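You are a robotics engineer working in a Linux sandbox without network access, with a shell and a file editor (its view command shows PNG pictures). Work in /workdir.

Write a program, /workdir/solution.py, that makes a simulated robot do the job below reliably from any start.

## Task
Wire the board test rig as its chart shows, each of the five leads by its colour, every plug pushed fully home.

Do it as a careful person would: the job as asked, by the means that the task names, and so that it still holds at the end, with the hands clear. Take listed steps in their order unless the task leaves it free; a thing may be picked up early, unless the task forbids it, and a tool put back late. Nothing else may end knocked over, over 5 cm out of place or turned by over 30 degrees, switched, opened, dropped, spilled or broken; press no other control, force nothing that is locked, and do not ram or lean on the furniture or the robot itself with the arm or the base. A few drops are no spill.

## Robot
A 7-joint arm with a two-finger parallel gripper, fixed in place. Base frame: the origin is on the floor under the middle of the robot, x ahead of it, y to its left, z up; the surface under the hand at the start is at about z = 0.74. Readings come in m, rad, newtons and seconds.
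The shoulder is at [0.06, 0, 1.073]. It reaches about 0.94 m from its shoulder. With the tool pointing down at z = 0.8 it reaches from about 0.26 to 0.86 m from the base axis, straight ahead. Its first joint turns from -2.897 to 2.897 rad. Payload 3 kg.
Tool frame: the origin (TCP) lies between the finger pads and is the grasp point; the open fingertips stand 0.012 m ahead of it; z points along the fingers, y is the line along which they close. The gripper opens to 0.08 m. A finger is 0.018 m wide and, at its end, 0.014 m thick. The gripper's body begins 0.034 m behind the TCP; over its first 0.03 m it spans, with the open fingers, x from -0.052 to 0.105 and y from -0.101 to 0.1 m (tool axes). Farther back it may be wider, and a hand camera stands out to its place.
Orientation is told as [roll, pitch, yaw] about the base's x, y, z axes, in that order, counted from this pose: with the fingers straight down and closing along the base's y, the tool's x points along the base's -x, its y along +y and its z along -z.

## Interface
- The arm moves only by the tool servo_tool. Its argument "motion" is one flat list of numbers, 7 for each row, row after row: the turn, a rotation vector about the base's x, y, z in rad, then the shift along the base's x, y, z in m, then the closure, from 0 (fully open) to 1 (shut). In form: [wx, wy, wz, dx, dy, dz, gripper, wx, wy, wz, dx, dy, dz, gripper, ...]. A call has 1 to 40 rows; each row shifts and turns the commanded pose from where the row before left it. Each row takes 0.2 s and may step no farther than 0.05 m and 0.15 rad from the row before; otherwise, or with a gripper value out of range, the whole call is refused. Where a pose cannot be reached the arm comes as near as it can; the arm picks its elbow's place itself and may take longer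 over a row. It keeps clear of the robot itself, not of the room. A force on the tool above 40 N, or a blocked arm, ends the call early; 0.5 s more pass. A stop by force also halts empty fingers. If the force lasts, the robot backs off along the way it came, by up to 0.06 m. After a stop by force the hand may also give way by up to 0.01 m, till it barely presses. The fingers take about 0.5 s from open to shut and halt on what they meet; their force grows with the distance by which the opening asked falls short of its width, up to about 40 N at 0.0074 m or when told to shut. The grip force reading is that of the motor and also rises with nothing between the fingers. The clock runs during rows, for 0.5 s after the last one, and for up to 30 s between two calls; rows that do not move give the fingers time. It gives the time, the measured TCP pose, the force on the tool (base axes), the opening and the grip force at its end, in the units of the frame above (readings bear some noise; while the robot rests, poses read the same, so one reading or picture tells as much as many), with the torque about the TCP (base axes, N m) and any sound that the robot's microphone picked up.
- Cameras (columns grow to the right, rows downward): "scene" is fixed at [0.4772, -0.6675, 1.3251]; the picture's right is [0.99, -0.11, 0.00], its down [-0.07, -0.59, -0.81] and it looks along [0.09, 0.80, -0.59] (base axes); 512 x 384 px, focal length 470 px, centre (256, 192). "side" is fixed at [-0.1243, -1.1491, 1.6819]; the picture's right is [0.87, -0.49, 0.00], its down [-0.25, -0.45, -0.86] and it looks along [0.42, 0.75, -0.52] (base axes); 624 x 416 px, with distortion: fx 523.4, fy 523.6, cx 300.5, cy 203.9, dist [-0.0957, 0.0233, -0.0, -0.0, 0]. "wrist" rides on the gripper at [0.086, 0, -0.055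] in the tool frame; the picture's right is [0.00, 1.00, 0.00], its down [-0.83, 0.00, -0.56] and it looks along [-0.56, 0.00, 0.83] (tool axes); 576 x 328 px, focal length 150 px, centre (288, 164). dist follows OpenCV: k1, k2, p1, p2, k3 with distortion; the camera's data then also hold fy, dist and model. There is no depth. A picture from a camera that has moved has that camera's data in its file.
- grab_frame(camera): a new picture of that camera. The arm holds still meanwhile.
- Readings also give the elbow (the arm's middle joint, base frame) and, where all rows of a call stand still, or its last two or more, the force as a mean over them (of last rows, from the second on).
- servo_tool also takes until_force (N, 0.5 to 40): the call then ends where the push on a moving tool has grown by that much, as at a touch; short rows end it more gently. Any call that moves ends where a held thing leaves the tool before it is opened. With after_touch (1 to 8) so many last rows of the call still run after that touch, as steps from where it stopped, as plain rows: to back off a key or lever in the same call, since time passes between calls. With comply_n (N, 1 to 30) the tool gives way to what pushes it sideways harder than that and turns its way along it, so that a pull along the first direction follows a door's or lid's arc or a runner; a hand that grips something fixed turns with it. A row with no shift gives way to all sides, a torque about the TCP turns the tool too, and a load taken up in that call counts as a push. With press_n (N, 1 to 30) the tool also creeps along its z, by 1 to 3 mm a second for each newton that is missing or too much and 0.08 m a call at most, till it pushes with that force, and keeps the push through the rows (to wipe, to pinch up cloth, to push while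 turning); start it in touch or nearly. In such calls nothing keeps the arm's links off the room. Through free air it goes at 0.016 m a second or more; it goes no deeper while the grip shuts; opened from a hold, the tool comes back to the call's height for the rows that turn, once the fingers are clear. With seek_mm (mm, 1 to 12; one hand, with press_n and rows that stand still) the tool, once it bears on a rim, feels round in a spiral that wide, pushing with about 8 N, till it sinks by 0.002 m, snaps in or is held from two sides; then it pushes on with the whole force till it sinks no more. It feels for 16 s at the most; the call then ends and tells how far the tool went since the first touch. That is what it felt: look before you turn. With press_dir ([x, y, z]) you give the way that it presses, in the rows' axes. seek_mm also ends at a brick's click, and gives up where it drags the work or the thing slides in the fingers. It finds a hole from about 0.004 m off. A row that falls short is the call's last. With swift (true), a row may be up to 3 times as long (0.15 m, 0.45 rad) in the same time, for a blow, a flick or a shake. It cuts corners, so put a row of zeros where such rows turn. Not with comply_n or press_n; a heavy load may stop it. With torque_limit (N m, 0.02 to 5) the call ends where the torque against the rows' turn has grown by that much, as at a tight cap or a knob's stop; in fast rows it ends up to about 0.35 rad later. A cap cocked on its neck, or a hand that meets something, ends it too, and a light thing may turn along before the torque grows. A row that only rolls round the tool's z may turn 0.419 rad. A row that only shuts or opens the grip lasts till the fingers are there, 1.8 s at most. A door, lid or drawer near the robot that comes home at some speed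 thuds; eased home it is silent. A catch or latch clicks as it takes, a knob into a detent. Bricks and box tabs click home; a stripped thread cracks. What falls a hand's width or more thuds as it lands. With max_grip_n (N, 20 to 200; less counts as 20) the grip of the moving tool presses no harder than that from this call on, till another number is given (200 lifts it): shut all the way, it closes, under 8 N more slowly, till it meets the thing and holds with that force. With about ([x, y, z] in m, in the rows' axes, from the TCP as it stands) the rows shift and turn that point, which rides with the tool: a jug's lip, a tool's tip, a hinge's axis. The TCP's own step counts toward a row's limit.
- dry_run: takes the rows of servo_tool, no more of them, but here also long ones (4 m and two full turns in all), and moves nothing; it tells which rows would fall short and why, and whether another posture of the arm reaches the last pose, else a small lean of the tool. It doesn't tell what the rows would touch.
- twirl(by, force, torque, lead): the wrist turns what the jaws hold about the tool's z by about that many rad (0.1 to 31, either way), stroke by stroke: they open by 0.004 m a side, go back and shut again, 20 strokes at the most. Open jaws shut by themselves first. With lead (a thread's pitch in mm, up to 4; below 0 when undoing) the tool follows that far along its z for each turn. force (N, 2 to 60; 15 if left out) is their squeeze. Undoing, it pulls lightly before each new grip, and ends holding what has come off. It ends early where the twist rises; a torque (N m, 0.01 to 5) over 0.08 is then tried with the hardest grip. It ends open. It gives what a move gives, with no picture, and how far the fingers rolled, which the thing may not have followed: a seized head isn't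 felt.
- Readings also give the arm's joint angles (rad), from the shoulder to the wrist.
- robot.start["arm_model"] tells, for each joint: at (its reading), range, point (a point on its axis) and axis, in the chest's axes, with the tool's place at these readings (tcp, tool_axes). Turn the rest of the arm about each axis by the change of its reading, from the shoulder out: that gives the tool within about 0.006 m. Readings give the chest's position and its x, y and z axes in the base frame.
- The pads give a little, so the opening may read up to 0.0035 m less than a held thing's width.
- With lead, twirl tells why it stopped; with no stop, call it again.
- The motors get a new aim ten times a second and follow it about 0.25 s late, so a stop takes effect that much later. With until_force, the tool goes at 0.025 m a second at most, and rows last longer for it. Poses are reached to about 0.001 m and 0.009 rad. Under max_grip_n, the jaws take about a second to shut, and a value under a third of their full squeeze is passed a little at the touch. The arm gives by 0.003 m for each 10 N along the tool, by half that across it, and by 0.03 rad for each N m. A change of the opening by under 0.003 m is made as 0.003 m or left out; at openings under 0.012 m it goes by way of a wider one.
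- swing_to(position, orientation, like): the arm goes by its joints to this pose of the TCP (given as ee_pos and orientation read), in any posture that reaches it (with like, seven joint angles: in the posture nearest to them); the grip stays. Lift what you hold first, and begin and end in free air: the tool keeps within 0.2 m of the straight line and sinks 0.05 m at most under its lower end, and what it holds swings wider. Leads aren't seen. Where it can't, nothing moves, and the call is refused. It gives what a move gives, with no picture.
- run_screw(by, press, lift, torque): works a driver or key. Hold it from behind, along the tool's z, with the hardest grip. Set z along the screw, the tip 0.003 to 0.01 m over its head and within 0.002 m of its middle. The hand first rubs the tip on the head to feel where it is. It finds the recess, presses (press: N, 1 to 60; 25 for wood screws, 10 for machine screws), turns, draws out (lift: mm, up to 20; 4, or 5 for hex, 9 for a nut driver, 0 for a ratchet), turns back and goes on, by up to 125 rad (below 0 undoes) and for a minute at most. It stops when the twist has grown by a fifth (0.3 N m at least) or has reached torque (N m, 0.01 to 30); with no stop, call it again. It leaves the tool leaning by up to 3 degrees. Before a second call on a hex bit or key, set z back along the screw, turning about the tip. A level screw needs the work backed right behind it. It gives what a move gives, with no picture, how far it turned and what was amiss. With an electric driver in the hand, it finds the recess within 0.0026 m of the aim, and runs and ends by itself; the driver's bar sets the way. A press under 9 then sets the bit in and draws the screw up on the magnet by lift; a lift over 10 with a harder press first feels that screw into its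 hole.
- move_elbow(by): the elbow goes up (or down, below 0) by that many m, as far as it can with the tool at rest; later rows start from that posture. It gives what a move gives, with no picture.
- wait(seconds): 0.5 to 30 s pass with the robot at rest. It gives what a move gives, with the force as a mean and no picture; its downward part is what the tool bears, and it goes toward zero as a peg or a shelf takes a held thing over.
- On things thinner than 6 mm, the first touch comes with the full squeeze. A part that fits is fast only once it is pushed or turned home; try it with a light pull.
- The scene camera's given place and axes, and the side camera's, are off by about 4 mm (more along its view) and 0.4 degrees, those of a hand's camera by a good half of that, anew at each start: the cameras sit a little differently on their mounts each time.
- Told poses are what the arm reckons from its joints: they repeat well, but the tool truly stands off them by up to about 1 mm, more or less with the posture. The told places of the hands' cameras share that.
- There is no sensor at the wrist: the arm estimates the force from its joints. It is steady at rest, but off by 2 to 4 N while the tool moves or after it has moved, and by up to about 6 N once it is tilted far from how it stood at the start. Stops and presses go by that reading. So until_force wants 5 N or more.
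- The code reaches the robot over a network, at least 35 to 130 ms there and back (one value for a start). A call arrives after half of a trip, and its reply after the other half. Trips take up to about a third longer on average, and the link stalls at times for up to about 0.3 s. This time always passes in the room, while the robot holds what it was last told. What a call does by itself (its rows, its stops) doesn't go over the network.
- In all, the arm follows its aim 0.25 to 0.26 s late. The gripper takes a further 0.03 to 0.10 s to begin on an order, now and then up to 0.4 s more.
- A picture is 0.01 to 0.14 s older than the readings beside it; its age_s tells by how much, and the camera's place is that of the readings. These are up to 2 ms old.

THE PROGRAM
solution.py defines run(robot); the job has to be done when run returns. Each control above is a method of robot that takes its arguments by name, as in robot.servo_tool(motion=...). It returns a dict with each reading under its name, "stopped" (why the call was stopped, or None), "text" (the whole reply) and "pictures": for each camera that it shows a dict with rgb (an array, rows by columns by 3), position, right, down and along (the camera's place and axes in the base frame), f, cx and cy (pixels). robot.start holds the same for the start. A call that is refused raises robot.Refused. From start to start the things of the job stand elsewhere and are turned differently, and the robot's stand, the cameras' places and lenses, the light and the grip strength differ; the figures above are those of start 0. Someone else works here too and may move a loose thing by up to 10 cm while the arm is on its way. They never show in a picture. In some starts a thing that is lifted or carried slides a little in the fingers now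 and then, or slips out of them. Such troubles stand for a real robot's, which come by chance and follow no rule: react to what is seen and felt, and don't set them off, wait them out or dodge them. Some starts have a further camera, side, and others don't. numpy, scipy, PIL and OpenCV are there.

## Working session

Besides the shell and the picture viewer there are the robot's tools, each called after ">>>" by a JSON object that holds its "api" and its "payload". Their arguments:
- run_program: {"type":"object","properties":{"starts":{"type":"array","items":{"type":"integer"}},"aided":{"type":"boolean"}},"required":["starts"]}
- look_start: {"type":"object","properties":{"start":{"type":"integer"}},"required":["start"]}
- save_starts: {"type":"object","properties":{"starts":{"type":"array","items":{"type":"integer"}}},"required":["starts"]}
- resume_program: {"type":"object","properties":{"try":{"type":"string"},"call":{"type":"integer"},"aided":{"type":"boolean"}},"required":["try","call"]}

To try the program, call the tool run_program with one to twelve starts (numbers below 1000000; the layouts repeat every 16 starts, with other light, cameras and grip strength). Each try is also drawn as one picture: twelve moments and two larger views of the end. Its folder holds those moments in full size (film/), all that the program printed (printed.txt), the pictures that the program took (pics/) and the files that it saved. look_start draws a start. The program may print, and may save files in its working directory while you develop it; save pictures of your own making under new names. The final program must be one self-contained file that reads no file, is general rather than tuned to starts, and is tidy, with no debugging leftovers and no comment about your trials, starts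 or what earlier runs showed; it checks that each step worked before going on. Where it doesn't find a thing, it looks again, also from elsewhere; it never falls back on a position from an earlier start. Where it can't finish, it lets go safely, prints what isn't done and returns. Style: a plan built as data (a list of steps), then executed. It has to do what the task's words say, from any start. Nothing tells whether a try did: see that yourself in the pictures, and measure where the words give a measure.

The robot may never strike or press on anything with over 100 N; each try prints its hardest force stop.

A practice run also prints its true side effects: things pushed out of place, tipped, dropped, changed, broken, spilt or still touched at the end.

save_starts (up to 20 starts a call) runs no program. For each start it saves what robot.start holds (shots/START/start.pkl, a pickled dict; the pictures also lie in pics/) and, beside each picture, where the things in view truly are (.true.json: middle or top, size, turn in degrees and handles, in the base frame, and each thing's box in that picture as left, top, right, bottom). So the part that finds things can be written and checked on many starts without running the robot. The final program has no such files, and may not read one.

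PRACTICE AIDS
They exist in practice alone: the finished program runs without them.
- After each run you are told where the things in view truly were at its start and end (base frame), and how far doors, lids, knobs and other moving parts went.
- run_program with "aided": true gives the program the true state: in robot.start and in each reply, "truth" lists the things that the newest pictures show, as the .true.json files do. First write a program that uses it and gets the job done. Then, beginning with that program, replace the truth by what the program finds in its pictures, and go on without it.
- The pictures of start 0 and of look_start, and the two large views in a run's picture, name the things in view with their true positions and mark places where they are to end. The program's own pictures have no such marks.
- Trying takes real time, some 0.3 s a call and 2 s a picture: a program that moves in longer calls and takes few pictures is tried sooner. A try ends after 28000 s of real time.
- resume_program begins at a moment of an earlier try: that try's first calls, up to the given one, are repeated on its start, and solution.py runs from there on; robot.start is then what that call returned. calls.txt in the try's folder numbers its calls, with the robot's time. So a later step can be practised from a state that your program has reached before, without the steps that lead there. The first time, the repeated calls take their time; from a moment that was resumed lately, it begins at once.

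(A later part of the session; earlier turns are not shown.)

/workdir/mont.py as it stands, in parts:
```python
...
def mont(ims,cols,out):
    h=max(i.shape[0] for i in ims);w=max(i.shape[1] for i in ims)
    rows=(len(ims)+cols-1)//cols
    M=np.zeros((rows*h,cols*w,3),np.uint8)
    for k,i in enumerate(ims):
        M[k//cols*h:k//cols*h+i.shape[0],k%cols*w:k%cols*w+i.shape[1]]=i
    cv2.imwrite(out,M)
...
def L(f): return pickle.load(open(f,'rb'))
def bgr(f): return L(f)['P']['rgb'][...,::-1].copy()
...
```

View /workdir/v/a.png

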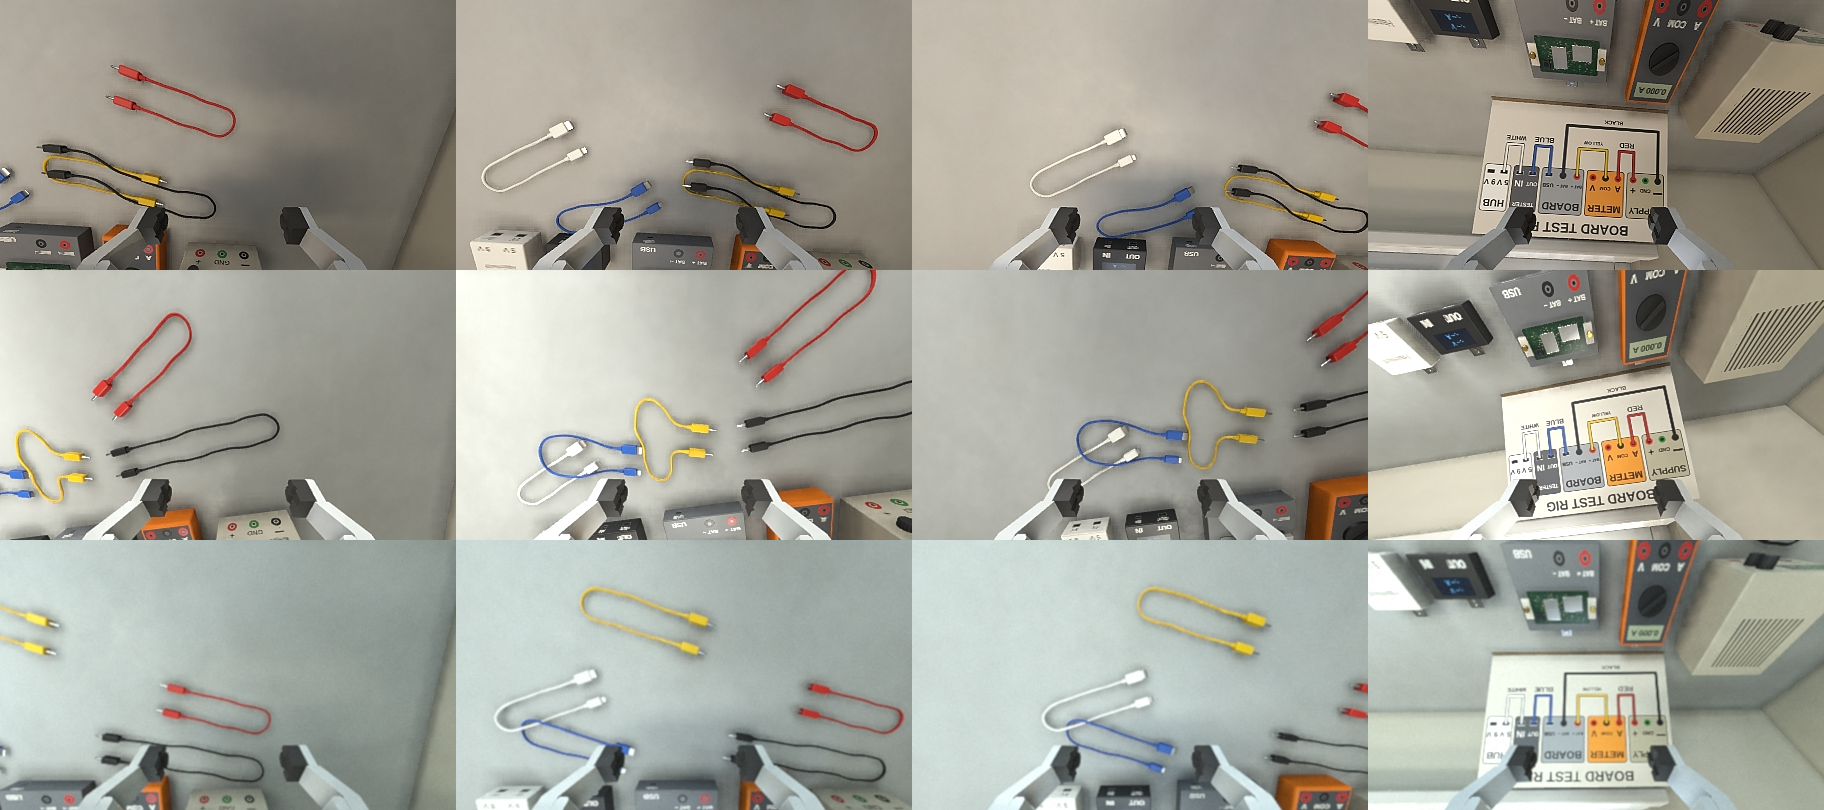

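```bash
cd /workdir && ls && cat build.sh dev_hook.py && wc -l src/*.py && cat src/a_head.py src/b_geom.py
```

```text
base0.py
base1.py
build.sh
dev_hook.py
exp.py
he0.pkl
lib.py
mont.py
pics
runs
shots
solution.py
src
start0
t1.py
t2.py
tools.py
v
#!/bin/bash
# ./build.sh -> final ; ./build.sh FILE -> sources + dev hook + FILE
cd /workdir
if [ -z "$1" ]; then cat src/*.py > solution.py; else cat src/*.py dev_hook.py $1 > solution.py; fi
cat src/*.py > lib.py
python3 -c "import solution"

import pickle as _pk, time as _time
np.set_printoptions(precision=4,suppress=True,linewidth=200)
class _Spy:
    def __init__(s,r): s._r=r; s.start=r.start; s.Refused=r.Refused; s.n=0; s.last=r.start; s.truth=r.start.get('truth'); s.tag=''
    def __getattr__(s,k):
        f=getattr(s._r,k)
        def g(**a):
            d=f(**a)
            if k=='grab_frame':
                s.truth=d.get('truth'); P=d['pictures'][a['camera']]
                _pk.dump(dict(P=P,p=s.last['ee_pos'],ori=s.last['orientation'],o=s.last['opening'],q=s.last['joint angles'],truth=s.truth,tag=s.tag,t=s.last['clock']),open(f'v{s.n:03d}.pkl','wb')); s.n+=1
            elif 'ee_pos' in d:
                s.last=d
                if d['stopped']: print('    [stop]',d['clock'],d['stopped'][:90])
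            return d
        return g
   73 src/a_head.py
  140 src/b_geom.py
  118 src/c_rig.py
   71 src/d_arm.py
  402 total
"""Wire the board test rig as its chart shows.

The wrist camera finds the five instruments and their sockets, which also calibrates the camera.
Each plug is then found, fitted in 3-D, picked up, measured in the fingers, pushed home by feel and checked by eye.
"""
import math
from dataclasses import dataclass, field, replace

import cv2
import numpy as np
from scipy import ndimage
from scipy.optimize import least_squares
from scipy.spatial.transform import Rotation

MM = 0.001
UP = np.array([0.0, 0.0, 1.0])
TABLE_Z = 0.74
rad = math.radians

# ---------------------------------------------------------------- what the things look like

GREY, WHITE, DARK, METAL = (150, 150, 150), (235, 235, 232), (40, 40, 42), (170, 170, 170)
RED, GREEN, ORANGE, BEIGE = (200, 50, 50), (50, 130, 70), (215, 115, 45), (175, 170, 152)


@dataclass(frozen=True)
class Socket:
    """A socket in its instrument's axes (mm): depth behind the front, left of the middle, height."""
    place: tuple
    kind: str
    on_top: bool = False
    colour: tuple = DARK


@dataclass(frozen=True)
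class Instrument:
    """A box of size (depth, width, height) in mm. Marks on its top are (near, far, right, left, colour)."""
    size: tuple
    colour: tuple
    row_place: float
    marks: tuple
    sockets: dict
    juts: tuple = ()


INSTRUMENTS = {
    "supply": Instrument(
        (150, 130, 110), BEIGE, 150, ((50, 130, -42, 42, (130, 127, 114)),),
        {"-": Socket((0, 38, 27), "banana"), "GND": Socket((0, 0, 27), "banana", colour=GREEN),
         "+": Socket((0, -38, 27), "banana", colour=RED)},
        (((-15, -53, 55), (0, -31, 102)),)),
    "meter": Instrument(
        (158, 90, 37), ORANGE, 0,
        ((6, 152, -41, 41, (75, 75, 80)), (118, 147, -34, 34, (170, 185, 155)), (59, 101, -21, 21, (50, 50, 52))),
        {"A": Socket((17, 29, 37), "banana", True, RED), "COM": Socket((17, 0, 37), "banana", True),
         "V": Socket((17, -29, 37), "banana", True, RED)},
        (((54, -26, 37), (106, 26, 52)),)),
    "board": Instrument(
        (110, 140, 28), (115, 117, 125), -160,
        ((52, 102, -52, 52, (50, 85, 55)), (60, 92, 50, 64, WHITE), (60, 92, -64, -50, WHITE), (6, 14, -55, -29, WHITE)),
        {"BAT+": Socket((16, 49, 28), "banana", True, RED), "BAT-": Socket((16, 10, 28), "banana", True),
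         "USB": Socket((0, -42, 14), "small")},
        (((50, -66, 28), (104, 66, 46)),)),
    "tester": Instrument(
        (55, 92, 30), (60, 60, 62), -325,
        ((27, 50, -29, 29, (35, 40, 55)), (7, 15, 9, 35, (190, 190, 190)), (7, 15, -29, -15, (190, 190, 190))),
        {"OUT": Socket((0, 22, 14), "wide"), "IN": Socket((0, -22, 14), "small")}),
    "hub": Instrument(
        (70, 84, 34), WHITE, -445, (),
        {"5V": Socket((0, 20, 14.8), "wide"), "9V": Socket((0, -20, 14.8), "wide")}),
}
PORT_OPENINGS = {"wide": (12.8, 5.2), "small": (9.0, 3.0)}


# ---------------------------------------------------------------- geometry and pictures

FINGERS_DOWN = np.diag([-1.0, 1.0, -1.0])


def unit(vector):
    return np.asarray(vector, float) / np.linalg.norm(vector)


def heading(angle):
    return np.array([math.cos(angle), math.sin(angle), 0.0])


def bearing(vector):
    return math.atan2(vector[1], vector[0])


def wrap(angle):
    return (angle + math.pi) % (2 * math.pi) - math.pi


def turn(rotation_vector):
    return Rotation.from_rotvec(rotation_vector).as_matrix()


def turn_between(start, end):
    return Rotation.from_matrix(end @ start.T).as_rotvec()


@dataclass(frozen=True)
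class Pose:
    """A pose of the tool. At yaw 0 the camera is on the robot's side; a positive tilt lowers the camera."""
    point: np.ndarray
    yaw: float
    tilt: float = 0.0

    @property
    def axes(self):
        return turn(UP * self.yaw) @ turn([0.0, -self.tilt, 0.0]) @ FINGERS_DOWN

    def shifted(self, shift):
        return replace(self, point=self.point + shift)

    def toward(self, other, share):
        return Pose(self.point + (other.point - self.point) * share, self.yaw + (other.yaw - self.yaw) * share,
                    self.tilt + (other.tilt - self.tilt) * share)


CAMERA_PLACE = np.array([0.086, 0.0, -0.055])
CAMERA_SLANT = rad(34.2)


def looking_at(target, yaw, slant, distance):
    """The tool pose whose camera sees target from that distance, slant off the vertical, in the picture's middle."""
    sight = heading(yaw) * math.sin(slant) - UP * math.cos(slant)
    pose = Pose(target - sight * distance, yaw, slant - CAMERA_SLANT)
    return pose.shifted(-pose.axes @ CAMERA_PLACE)


def bench_colour(pixels):
    """The commonest light, nearly grey colour: the bench's."""
    light = pixels.mean(axis=1)
    tint = (pixels[:, [0, 2]] + 5) / (pixels[:, 1:2] + 5)
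    chosen = (np.abs(tint - 1).max(axis=1) < 0.35) & (light > 0.6 * np.percentile(light, 80))
    return np.median(pixels[chosen] if chosen.any() else pixels, axis=0).astype(np.float32)


def tones(rgb):
    """Brightness and two colour differences, weighted for matching drawings against pictures."""
    return rgb @ np.float32([[0.2, 1.0, 0.5], [0.3, -1.0, 0.5], [0.1, 0.0, -1.0]])


class View:
    """A wrist picture with the camera's pose, corrected by the mount's error (shift, turn) in the camera's axes."""

    def __init__(self, picture, mount, opening):
        self.focal = picture["f"]
        self.middle = np.array([picture["cx"], picture["cy"]]) - 0.5
        self.told_place = np.array(picture["position"], float)
        self.told_axes = Rotation.from_matrix([picture["right"], picture["down"], picture["along"]]).as_matrix()
        self.correct(mount)
        rgb = np.asarray(picture["rgb"], np.float32)
        self.room = self.clear_of_hand(rgb.shape[:2], opening)
        self.rgb = rgb * GREY[0] / bench_colour(rgb[self.room > 0])

    def correct(self, mount):
        self.place = self.told_place + self.told_axes.T @ mount[:3]
        self.axes = turn(mount[3:]) @ self.told_axes

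    def project(self, points):
        local = (points - self.place) @ self.axes.T
        return self.middle + self.focal * local[..., :2] / np.maximum(local[..., 2:], 1e-4)

    def ray(self, pixels):
        flat = (np.asarray(pixels, float) - self.middle) / self.focal
        return np.concatenate([flat, np.ones_like(flat[..., :1])], -1) @ self.axes

    def sample(self, image, points, outside=0.0):
        """The values of image (this view's size) at a 2-D array of points."""
        pixels = self.project(points).astype(np.float32)
        return cv2.remap(image, pixels[..., 0], pixels[..., 1], cv2.INTER_LINEAR, borderValue=(outside,) * 3)

    def clear_of_hand(self, shape, opening):
        """1 where the picture shows the room, 0 where it shows the fingers or the gripper's body."""
        mask = np.ones(shape, np.uint8)
        for side in (-1, 1):
            corners = [(x, side * (opening / 2 + y), z) for x in (-0.012, 0.013)
                       for y, z in ((-0.003, 0.016), (0.017, 0.016), (-0.003, -0.036), (0.032, -0.036))]
            local = (np.array(corners) - CAMERA_PLACE) @ CAMERA_AXES.T
            outline = self.middle + self.focal * local[:, :2] / local[:, 2:]
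            cv2.fillConvexPoly(mask, cv2.convexHull(outline.round().astype(np.int32)), 0)
        mask[int(self.middle[1] + 0.62 * self.focal):] = 0
        return mask.astype(np.float32)


CAMERA_AXES = np.array([[0.0, 1.0, 0.0], [-math.cos(CAMERA_SLANT), 0.0, -math.sin(CAMERA_SLANT)],
                        [-math.sin(CAMERA_SLANT), 0.0, math.cos(CAMERA_SLANT)]])


def plane(origin, row_axis, column_axis, rows, columns):
    """Points of a plane as a 2-D array, at the given distances along its two axes."""
    return origin + rows[:, None, None] * row_axis + columns[None, :, None] * column_axis


def span(low, high, step):
    return low + step * np.arange(round((high - low) / step) + 1)


def best_match(image, template):
    """The correlation of the best match and its (row, column), to a fraction of a cell."""
    score = cv2.matchTemplate(image, template, cv2.TM_CCOEFF_NORMED)
    peak = np.array(np.unravel_index(score.argmax(), score.shape))
    place = peak.astype(float)
    for axis, step in enumerate(np.eye(2, dtype=int)):
        if 0 < peak[axis] < score.shape[axis] - 1:
            before, here, after = score[tuple(peak - step)], score[tuple(peak)], score[tuple(peak + step)]
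            place[axis] += 0.5 * (before - after) / min(before - 2 * here + after, -1e-9)
    return float(score.max()), place
```

```bash
cd /workdir && cat src/c_rig.py src/d_arm.py exp.py mont.py tools.py
```

```text
# ---------------------------------------------------------------- the rig

@dataclass
class Placement:
    """Where an instrument stands: the middle of its front's foot, and the bearing from its front to its back."""
    foot: np.ndarray
    yaw: float

    @property
    def axes(self):
        return turn(UP * self.yaw)

    def point(self, millimetres):
        return self.foot + np.asarray(millimetres, float) * MM @ self.axes.T


def top_template(model, cell):
    """A drawing of an instrument's top on the bench, with its first cell's place (mm)."""
    depth, width, _ = model.size
    rows, columns = span(-9, depth + 9, cell), span(-width / 2 - 9, width / 2 + 9, cell)
    back, left = np.meshgrid(rows, columns, indexing="ij")
    image = np.full(back.shape + (3,), GREY, np.float32)
    for near, far, right_end, left_end, colour in ((0, depth, -width / 2, width / 2, model.colour),) + model.marks:
        image[(back >= near) & (back <= far) & (left >= right_end) & (left <= left_end)] = colour
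    for socket in model.sockets.values():
        if socket.on_top:
            image[np.hypot(back - socket.place[0], left - socket.place[1]) < 8.5] = socket.colour
    return cv2.GaussianBlur(image, (0, 0), 0.8), np.array([rows[0], columns[0]])


def match_top(view, model, guess, reach, turns, cell):
    """Search for an instrument's top within reach (mm) of a guessed placement. Gives (score, placement)."""
    template, first = top_template(model, cell)
    cells = round(reach / cell)
    rows, columns = (first[k] + cell * np.arange(-cells, template.shape[k] + cells) for k in range(2))
    image = tones(np.where(view.room[..., None] > 0, view.rgb, np.float32(GREY[0])))
    best = (-1.0, guess)
    for by in turns:
        frame = Placement(guess.foot, guess.yaw + by)
        points = plane(frame.point((0, 0, model.size[2])), *frame.axes.T[:2], rows * MM, columns * MM)
        score, place = best_match(view.sample(image, points), tones(template))
        if score > best[0]:
            best = (score, Placement(frame.point((*(place - cells) * cell, 0)), frame.yaw))
    return best


def socket_template(model, socket, cell, blur):
    """A drawing of a socket with a little of the face around it."""
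    if socket.kind == "banana":
        rows = columns = span(-10.5, 10.5, cell)
        radius = np.hypot(*np.meshgrid(rows, columns, indexing="ij"))
        layers = (radius < 8.3, socket.colour), (radius < 3.8, METAL), (radius < 2.1, (15, 15, 15))
    else:
        width, height = PORT_OPENINGS[socket.kind]
        rows, columns = span(-4.5, 4.5, cell), span(-width / 2 - 4.5, width / 2 + 4.5, cell)
        up, across = np.abs(np.meshgrid(rows, columns, indexing="ij"))
        outside = np.maximum(up - height / 2, across - width / 2)
        layers = (outside < 1.2, METAL), (outside < 0, (15, 15, 15))
    face = model.marks[0][4] if model.colour == ORANGE else model.colour
    image = np.full((len(rows), len(columns), 3), face, np.float32)
    for where, colour in layers:
        image[where] = colour
    return cv2.GaussianBlur(image, (0, 0), blur / cell), rows, columns


def spot_socket(view, model, socket, placement, reach):
    """The pixel at which the view shows a socket that is expected within reach (mm), or None."""
    cell = 0.25
    middle, (back, left, up) = placement.point(socket.place), placement.axes.T
    normal, row_axis = (up, back) if socket.on_top else (-back, up)
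    sight = view.place - middle
    distance = np.linalg.norm(sight)
    if distance > 0.2 or sight @ normal < 0.5 * distance or unit(sight) @ view.axes[2] > -0.75:
        return None
    template, rows, columns = socket_template(model, socket, cell, 0.8 * distance / view.focal / MM)
    around = [span(axis[0] - reach, axis[-1] + reach, cell) * MM for axis in (rows, columns)]
    score, place = best_match(view.sample(view.rgb, plane(middle, row_axis, left, *around)), template)
    shift = place * cell - reach
    found = middle + (shift[0] * row_axis + shift[1] * left) * MM
    seen = view.sample(view.room, plane(found, row_axis, left, rows * MM, columns * MM))
    if score < 0.55 or np.abs(shift).max() > reach - cell or seen.min() < 0.5:
        return None
    return view.project(found)


def adjust(views, placements, mount, reach):
    """Fit the placements and the camera's mount to the sockets seen in all views.

    Gives the placements, the mount and, for each instrument, how many sightings agree with the fit.
    """
    names = list(placements)
    sightings = [(view, name, socket, pixel) for view in views for name in names
                 for socket in INSTRUMENTS[name].sockets.values()
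                 if (pixel := spot_socket(view, INSTRUMENTS[name], socket, placements[name], reach)) is not None]
    first = np.array([[*placements[name].foot, placements[name].yaw] for name in names])

    def unpack(x):
        for view in views:
            view.correct(x[:6])
        return {name: Placement(row[:3], row[3]) for name, row in zip(names, x[6:].reshape(-1, 4))}

    def misses(x):
        placed = unpack(x)
        return np.array([view.project(placed[name].point(socket.place)) - pixel
                         for view, name, socket, pixel in sightings]).reshape(-1, 2)

    def residuals(x):
        rows = x[6:].reshape(-1, 4)
        return np.concatenate([misses(x).ravel() / 0.3, x[:3] / (2.5 * MM), x[3:6] / 0.005,
                               ((rows - first) / (0.01, 0.01, 0.01, 0.03)).ravel(),
                               (rows[:, 2] - rows[:, 2].mean()) / (0.4 * MM)])

    fit = least_squares(residuals, np.concatenate([mount, first.ravel()]), loss="soft_l1", x_scale=MM)
    agreeing = np.linalg.norm(misses(fit.x), axis=1) < 1.2
    counts = {name: sum(good and seen[1] == name for good, seen in zip(agreeing, sightings)) for name in names}
    return unpack(fit.x), fit.x[:6], counts


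# ---------------------------------------------------------------- the arm

class Trouble(Exception):
    """A step did not work."""


class Arm:
    """Moves the tool through Poses and keeps the newest readings."""

    def __init__(self, robot):
        self.robot = robot
        self.mount = np.zeros(6)
        self.read(robot.start)
        self.width = self.opening
        self.aim = Pose(self.point, 0.0)
        self.take_measured()

    def read(self, reply):
        self.point = np.array(reply["ee_pos"], float)
        self.axes = Rotation.from_euler("xyz", reply["orientation"]).as_matrix() @ FINGERS_DOWN
        self.force = np.array(reply["force"], float)
        self.opening = reply["opening"]
        self.joints = np.array(reply["joint angles"], float)
        self.stopped = reply["stopped"]

    def take_measured(self):
        """After a stop the robot goes on from where the tool is."""
        yaw = self.aim.yaw + wrap(bearing(self.axes[:, 1]) - math.pi / 2 - self.aim.yaw)
        fingers = self.axes[:, 2]
        self.aim = Pose(self.point, yaw, math.atan2(fingers @ heading(yaw), -fingers[2]))
        self.aim_axes = self.axes

    def rows(self, poses, step, swing):
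        """Rows that lead through the poses, each with the pose that it reaches."""
        rows, last, axes = [], self.aim, self.aim_axes
        for pose in poses:
            angle = math.hypot(pose.yaw - last.yaw, pose.tilt - last.tilt)
            angle += np.linalg.norm(turn_between(axes, last.axes))
            count = max(1, math.ceil(max(np.linalg.norm(pose.point - last.point) / step, angle / swing)))
            start = last
            for k in range(1, count + 1):
                goal = start.toward(pose, k / count)
                goal_axes = goal.axes
                rows.append(([*turn_between(axes, goal_axes), *(goal.point - last.point), 1 - self.width / 0.08], goal))
                last, axes = goal, goal_axes
        return rows

    def move(self, *poses, step=0.03, swing=0.11, **options):
        """Go through the poses. Gives False if the robot stopped on the way."""
        rows = self.rows(poses, step, swing)
        for first in range(0, len(rows), 40):
            batch = rows[first:first + 40]
            motion = [float(np.clip(x, -1, 1)) for row, _ in batch for x in row]
            self.read(self.robot.servo_tool(motion=motion, **options))
            self.aim = batch[-1][1]
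            self.aim_axes = self.aim.axes
            if self.stopped:
                self.take_measured()
                return False
        return True

    def grip(self, width):
        self.width = width
        self.move(self.aim, self.aim)

    def look(self):
        self.move(self.aim)
        picture = self.robot.grab_frame(camera="wrist")["pictures"]["wrist"]
        return View(picture, self.mount, self.opening)

def run(robot):
    robot=_Spy(robot); arm=Arm(robot); t0=_time.time()
    az=0.35
    arm.move(Pose(heading(az)*0.6+UP*1.08,az,rad(-15)))
    v=arm.look()
    guess=Placement(heading(az)*0.65+UP*TABLE_Z,az)
    s,meter=match_top(v,INSTRUMENTS['meter'],guess,500,np.radians(np.arange(-70,71,5)),3.0)
    print('meter',s,meter,_time.time()-t0)
    pl={}
    for names,l in ((('supply','meter'),90),(('board',),-160),(('tester','hub'),-385)):
        arm.move(Pose(meter.point((0,l,250)),meter.yaw)); v=arm.look()
        for n in names:
            m=INSTRUMENTS[n]
            s,pl[n]=match_top(v,m,Placement(meter.point((10,m.row_place,0)),meter.yaw),60,np.radians(np.arange(-10,10.1,1)),1.5)
            print(n,round(s,2),pl[n].foot,math.degrees(pl[n].yaw))
        meter=pl['meter']
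    views=[]
    def shot(n,loc,dy,slant,dist):
        P=looking_at(pl[n].point(loc),pl[n].yaw+rad(dy),rad(slant),dist)
        arm.move(P); views.append(arm.look()); print(n,dy,np.round(arm.point-P.point,4),arm.joints)
    for n,l in (('hub',0),('tester',0),('board',-35)):
        for dy in (-20,20): shot(n,(15,l,14),dy,50,0.135)
    arm.move(arm.aim.shifted(UP*0.03))
    for n,l in (('board',30),('meter',-10)):
        for dy in (-25,0): shot(n,(25,l,35),dy,22,0.15)
    arm.move(Pose(pl['meter'].point((-90,0,100)),meter.yaw))
    for dy,l in ((15,-15),(-15,15)): shot('supply',(0,l,27),dy,55,0.15)
    mount=np.zeros(6)
    for reach in (9,3):
        pl,mount,counts=adjust(views,pl,mount,reach); print(counts,mount)
    arm.mount=mount
    meter=pl['meter']
    print('RIG',meter.foot,round(math.degrees(meter.yaw),1),[(n,np.round((p.foot-meter.foot)@meter.axes*1000,1).tolist(),round(math.degrees(p.yaw-meter.yaw),1)) for n,p in pl.items() if n!='meter'])
    _pk.dump(({n:(p.foot,p.yaw) for n,p in pl.items()},mount),open('rig.pkl','wb'))
    for l in (150,0,-150,-300,-450):
        arm.move(looking_at(meter.point((-130,l,0)),meter.yaw,rad(10),0.25)); arm.look()
    arm.move(looking_at(meter.point((250,-100,120)),meter.yaw,rad(50),0.33)); arm.look()
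    print('\n'*1500)
import cv2,numpy as np,sys
def mont(ims,cols,out):
    h=max(i.shape[0] for i in ims);w=max(i.shape[1] for i in ims)
    rows=(len(ims)+cols-1)//cols
    M=np.zeros((rows*h,cols*w,3),np.uint8)
    for k,i in enumerate(ims):
        M[k//cols*h:k//cols*h+i.shape[0],k%cols*w:k%cols*w+i.shape[1]]=i
    cv2.imwrite(out,M)
import pickle
def L(f): return pickle.load(open(f,'rb'))
def bgr(f): return L(f)['P']['rgb'][...,::-1].copy()
def up(im,s): return cv2.resize(im,None,fx=s,fy=s,interpolation=cv2.INTER_CUBIC)
from mont import *
import numpy as np, cv2, json
np.set_printoptions(precision=4,suppress=True,linewidth=160)
def camR(P):
    R=np.stack([P['right'],P['down'],P['along']]); u,s,v=np.linalg.svd(R); return u@v
def proj(P,X):
    c=(np.asarray(X)-P['position'])@camR(P).T
    return np.stack([P['cx']+P['f']*c[...,0]/c[...,2],P['cy']+P['f']*c[...,1]/c[...,2]],-1)-0.5
def ortho(P,o,u,v,ru,rv,res):
    a=np.arange(ru[0],ru[1],res)+res/2;b=np.arange(rv[0],rv[1],res)+res/2
    X=np.array(o)+a[None,:,None]*np.array(u)+b[:,None,None]*np.array(v)
    m=proj(P,X).astype(np.float32)
    return cv2.remap(P['rgb'],m[...,0],m[...,1],cv2.INTER_CUBIC)
def grid(im,ru,rv,res,step=0.01):
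    im=im[...,::-1].copy(); ov=im.copy()
    for k in range(int(np.ceil(ru[0]/step)),int(ru[1]/step)+1):
        x=int(round((k*step-ru[0])/res)); cv2.line(ov,(x,0),(x,im.shape[0]),(255,255,0),1); cv2.putText(im,str(int(round(k*step*1000))),(x+1,10),0,0.33,(0,0,255),1)
    for k in range(int(np.ceil(rv[0]/step)),int(rv[1]/step)+1):
        y=int(round((k*step-rv[0])/res)); cv2.line(ov,(0,y),(im.shape[1],y),(255,255,0),1); cv2.putText(im,str(int(round(k*step*1000))),(0,y-1),0,0.33,(0,0,255),1)
    return cv2.addWeighted(im,0.8,ov,0.2,0)
```

View /workdir/start0/pics/000_scene.png

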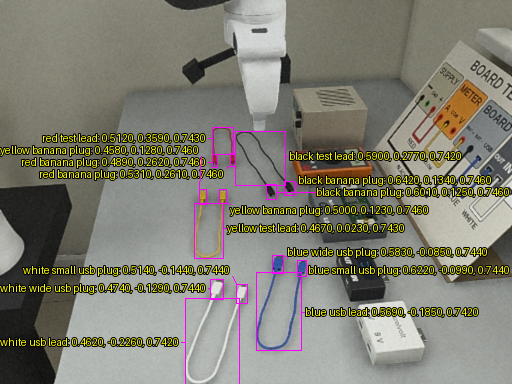

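```bash
cd /workdir && python3 -c "
from mont import *
ims=[bgr(f'runs/007_start{s}/v{k:03d}.pkl') for s,k in ((1,0),(4,0),(5,0),(2,0),(3,0),(6,0))]
mont(ims,2,'v/m.png')
import glob
for s in range(1,7): print(s,len(glob.glob(f'runs/007_start{s}/v*.pkl')))
d=L('runs/007_start1/v017.pkl')
for t in d['truth']: print(t)
"; ls shots/0 shots/0/pics; ls runs
```

```text
1 22
2 22
3 22
4 22
5 22
6 22
{'name': 'red test lead', 'centre': [0.329, 0.381, 0.743], 'corners': [[0.331, 0.303, 0.746], [0.371, 0.316, 0.746], [0.323, 0.444, 0.742], [0.295, 0.437, 0.742]], 'top_z': 0.746}
{'name': 'red banana plug', 'centre': [0.338, 0.281, 0.746], 'size': [0.012, 0.012, 0.05], 'yaw': -162.0, 'tilt': 90, 'foot_top_z': [0.74, 0.752]}
{'name': 'red banana plug', 'centre': [0.378, 0.294, 0.746], 'size': [0.012, 0.012, 0.05], 'yaw': -162.0, 'tilt': 90, 'foot_top_z': [0.74, 0.752]}
{'name': 'yellow test lead', 'centre': [0.503, 0.206, 0.743], 'corners': [[0.503, 0.138, 0.742], [0.532, 0.142, 0.742], [0.506, 0.288, 0.746], [0.465, 0.28, 0.746]], 'top_z': 0.746}
{'name': 'yellow banana plug', 'centre': [0.461, 0.302, 0.746], 'size': [0.012, 0.012, 0.05], 'yaw': 12.0, 'tilt': 90, 'foot_top_z': [0.74, 0.752]}
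{'name': 'yellow banana plug', 'centre': [0.502, 0.311, 0.746], 'size': [0.012, 0.012, 0.05], 'yaw': 12.0, 'tilt': 90, 'foot_top_z': [0.74, 0.752]}
{'name': 'black test lead', 'centre': [0.377, 0.493, 0.742], 'corners': [[0.269, 0.531, 0.742], [0.482, 0.418, 0.746], [0.501, 0.456, 0.746], [0.279, 0.558, 0.742]], 'top_z': 0.746}
{'name': 'black banana plug', 'centre': [0.503, 0.408, 0.746], 'size': [0.012, 0.012, 0.05], 'yaw': -116.0, 'tilt': 90, 'foot_top_z': [0.74, 0.752]}
{'name': 'black banana plug', 'centre': [0.521, 0.446, 0.746], 'size': [0.012, 0.012, 0.05], 'yaw': -116.0, 'tilt': 90, 'foot_top_z': [0.74, 0.752]}
{'name': 'white usb lead', 'centre': [0.676, 0.055, 0.742], 'corners': [[0.681, -0.011, 0.742], [0.708, 0.0, 0.742], [0.676, 0.135, 0.744], [0.636, 0.122, 0.744]], 'top_z': 0.744}
{'name': 'white wide usb plug', 'centre': [0.631, 0.141, 0.744], 'size': [0.016, 0.009, 0.043], 'yaw': 15.0, 'tilt': 90, 'foot_top_z': [0.74, 0.749]}
{'name': 'white small usb plug', 'centre': [0.672, 0.152, 0.744], 'size': [0.013, 0.008, 0.038], 'yaw': 15.0, 'tilt': 90, 'foot_top_z': [0.74, 0.748]}
{'name': 'blue usb lead', 'centre': [0.747, 0.151, 0.742], 'corners': [[0.772, 0.088, 0.742], [0.795, 0.109, 0.742], [0.719, 0.231, 0.744], [0.685, 0.206, 0.744]], 'top_z': 0.744}
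{'name': 'blue wide usb plug', 'centre': [0.675, 0.222, 0.744], 'size': [0.016, 0.009, 0.043], 'yaw': 34.0, 'tilt': 90, 'foot_top_z': [0.74, 0.749]}
{'name': 'blue small usb plug', 'centre': [0.71, 0.245, 0.744], 'size': [0.013, 0.008, 0.038], 'yaw': 33.0, 'tilt': 90, 'foot_top_z': [0.74, 0.748]}
shots/0:
pics
start.pkl

shots/0/pics:
000_scene.json
000_scene.png
000_scene.true.json
000_side.json
000_side.png
000_side.true.json
000_wrist.json
000_wrist.png
000_wrist.true.json
002_start0
003_start0
004_start0
005_start0
006_start1
007_start0
007_start1
007_start2
007_start3
007_start4
007_start5
007_start6
007_start7
```

View /workdir/v/m.png

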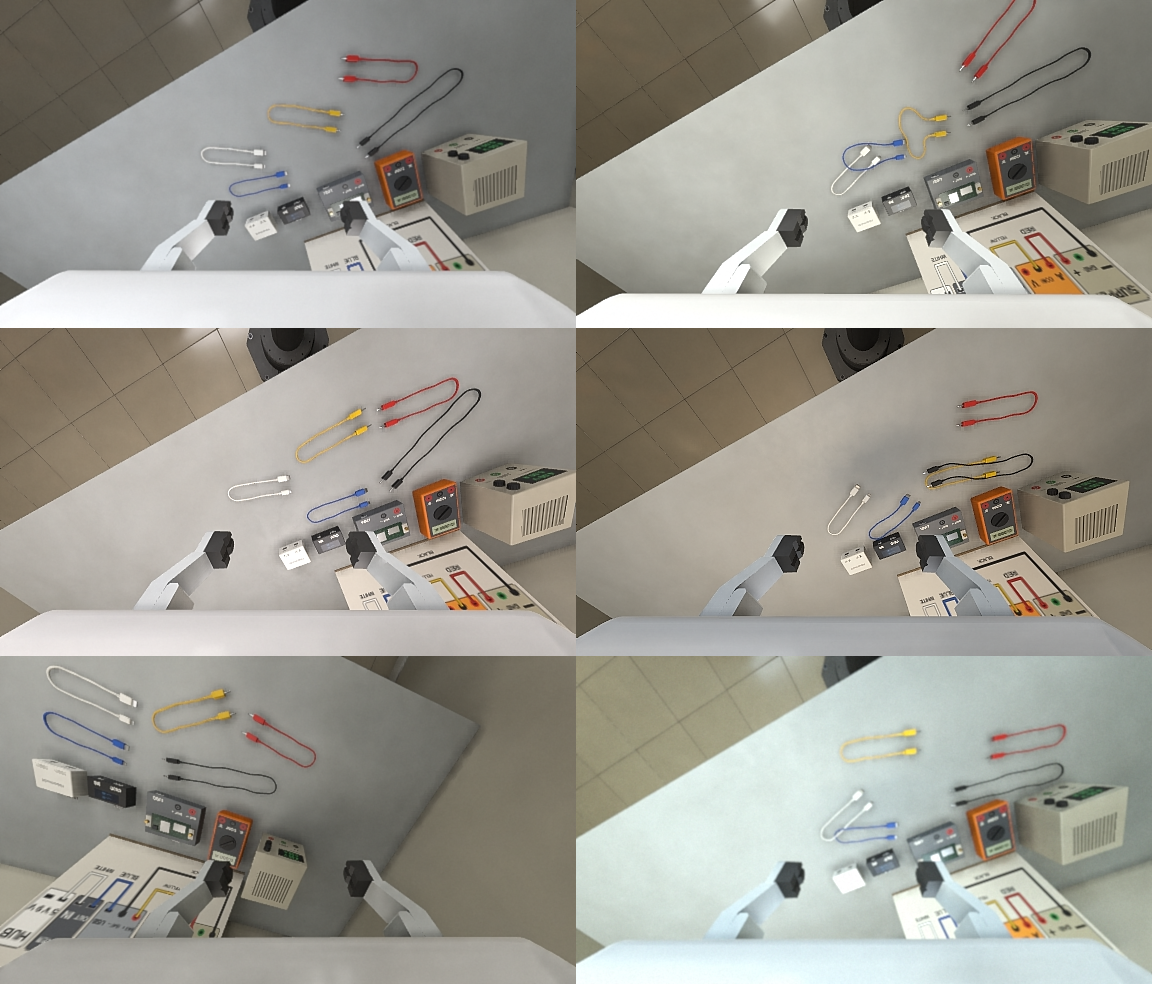

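```bash
cd /workdir && ls v | head -80; ls runs/005_start0 runs/005_start0/film runs/003_start0 | head -100; python3 -c "
from mont import *
d=L('he0.pkl'); print(type(d), (d.keys() if hasattr(d,'keys') else len(d)))
s=L('shots/0/start.pkl'); print(s.keys()); print(s['arm_model'])
"
```

```text
a.png
b.png
m.png
scene0.png
scene8.png
wrist0.png
wrist8.png
runs/003_start0:
calls.txt
e0.pkl
e1.pkl
e10.pkl
e11.pkl
e12.pkl
e13.pkl
e14.pkl
e15.pkl
e16.pkl
e17.pkl
e18.pkl
e19.pkl
e2.pkl
e20.pkl
e21.pkl
e3.pkl
e4.pkl
e5.pkl
e6.pkl
e7.pkl
e8.pkl
e9.pkl
film
film.png
g0.pkl
g10.pkl
g3.pkl
g6.pkl
g8.pkl
pics
printed.txt
s0.pkl
s1.pkl
s2.pkl
s3.pkl
solution.py

runs/005_start0:
calls.txt
e0.pkl
e1.pkl
e2.pkl
e3.pkl
e4.pkl
e5.pkl
e6.pkl
e7.pkl
e8.pkl
f0.pkl
f1.pkl
f2.pkl
f3.pkl
f4.pkl
f5.pkl
f6.pkl
f7.pkl
f8.pkl
film
film.png
pics
printed.txt
s0.pkl
s1.pkl
s2.pkl
s3.pkl
s4.pkl
solution.py

runs/005_start0/film:
00_0s.png
01_12s.png
02_17s.png
03_23s.png
04_34s.png
05_40s.png
06_47s.png
07_54s.png
08_62s.png
09_72s.png
10_76s.png
11_87s.png
<class 'numpy.ndarray'> 6
dict_keys(['stopped', 'text', 'clock', 'ee_pos', 'orientation', 'force', 'moment', 'opening', 'grip_force', 'joint angles', 'elbow', 'chest position', 'chest axes', 'pictures', 'arm_model'])
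{'at': [0.01623, -0.05027, 0.01955, 2.3431, 0.00122, 0.84875, 0.03491], 'range': [[-2.86234, 2.86234], [-1.72788, 1.72788], [-2.86234, 2.86234], [0.10472, 3.03687], [-2.86234, 2.86234], [-0.57596, 3.12414], [-3.64774, 2.07694]], 'point': [[0.06, 0.0, 0.0], [0.06, 0.0, 0.0], [0.0441, -0.0003, 0.3156], [0.1265, 0.0027, 0.3197], [0.469, 0.0148, 0.1278], [0.469, 0.0148, 0.1278], [0.5569, 0.0179, 0.0208]], 'axis': [[0.0, 0.0, 1.0], [-0.0162, 0.9999, 0.0], [-0.0502, -0.0008, 0.9987], [-0.0358, 0.9994, -0.001], [0.75, 0.0262, -0.661], [-0.035, 0.9994, -0.0001], [0.0, -0.0001, -1.0]], 'slides': [False, False, False, False, False, False, False], 'tcp': [0.5569, 0.0179, -0.0792], 'tool_axes': [[-1.0, -0.0002, 0.0], [-0.0002, 1.0, -0.0001], [0.0, -0.0001, -1.0]]}
```

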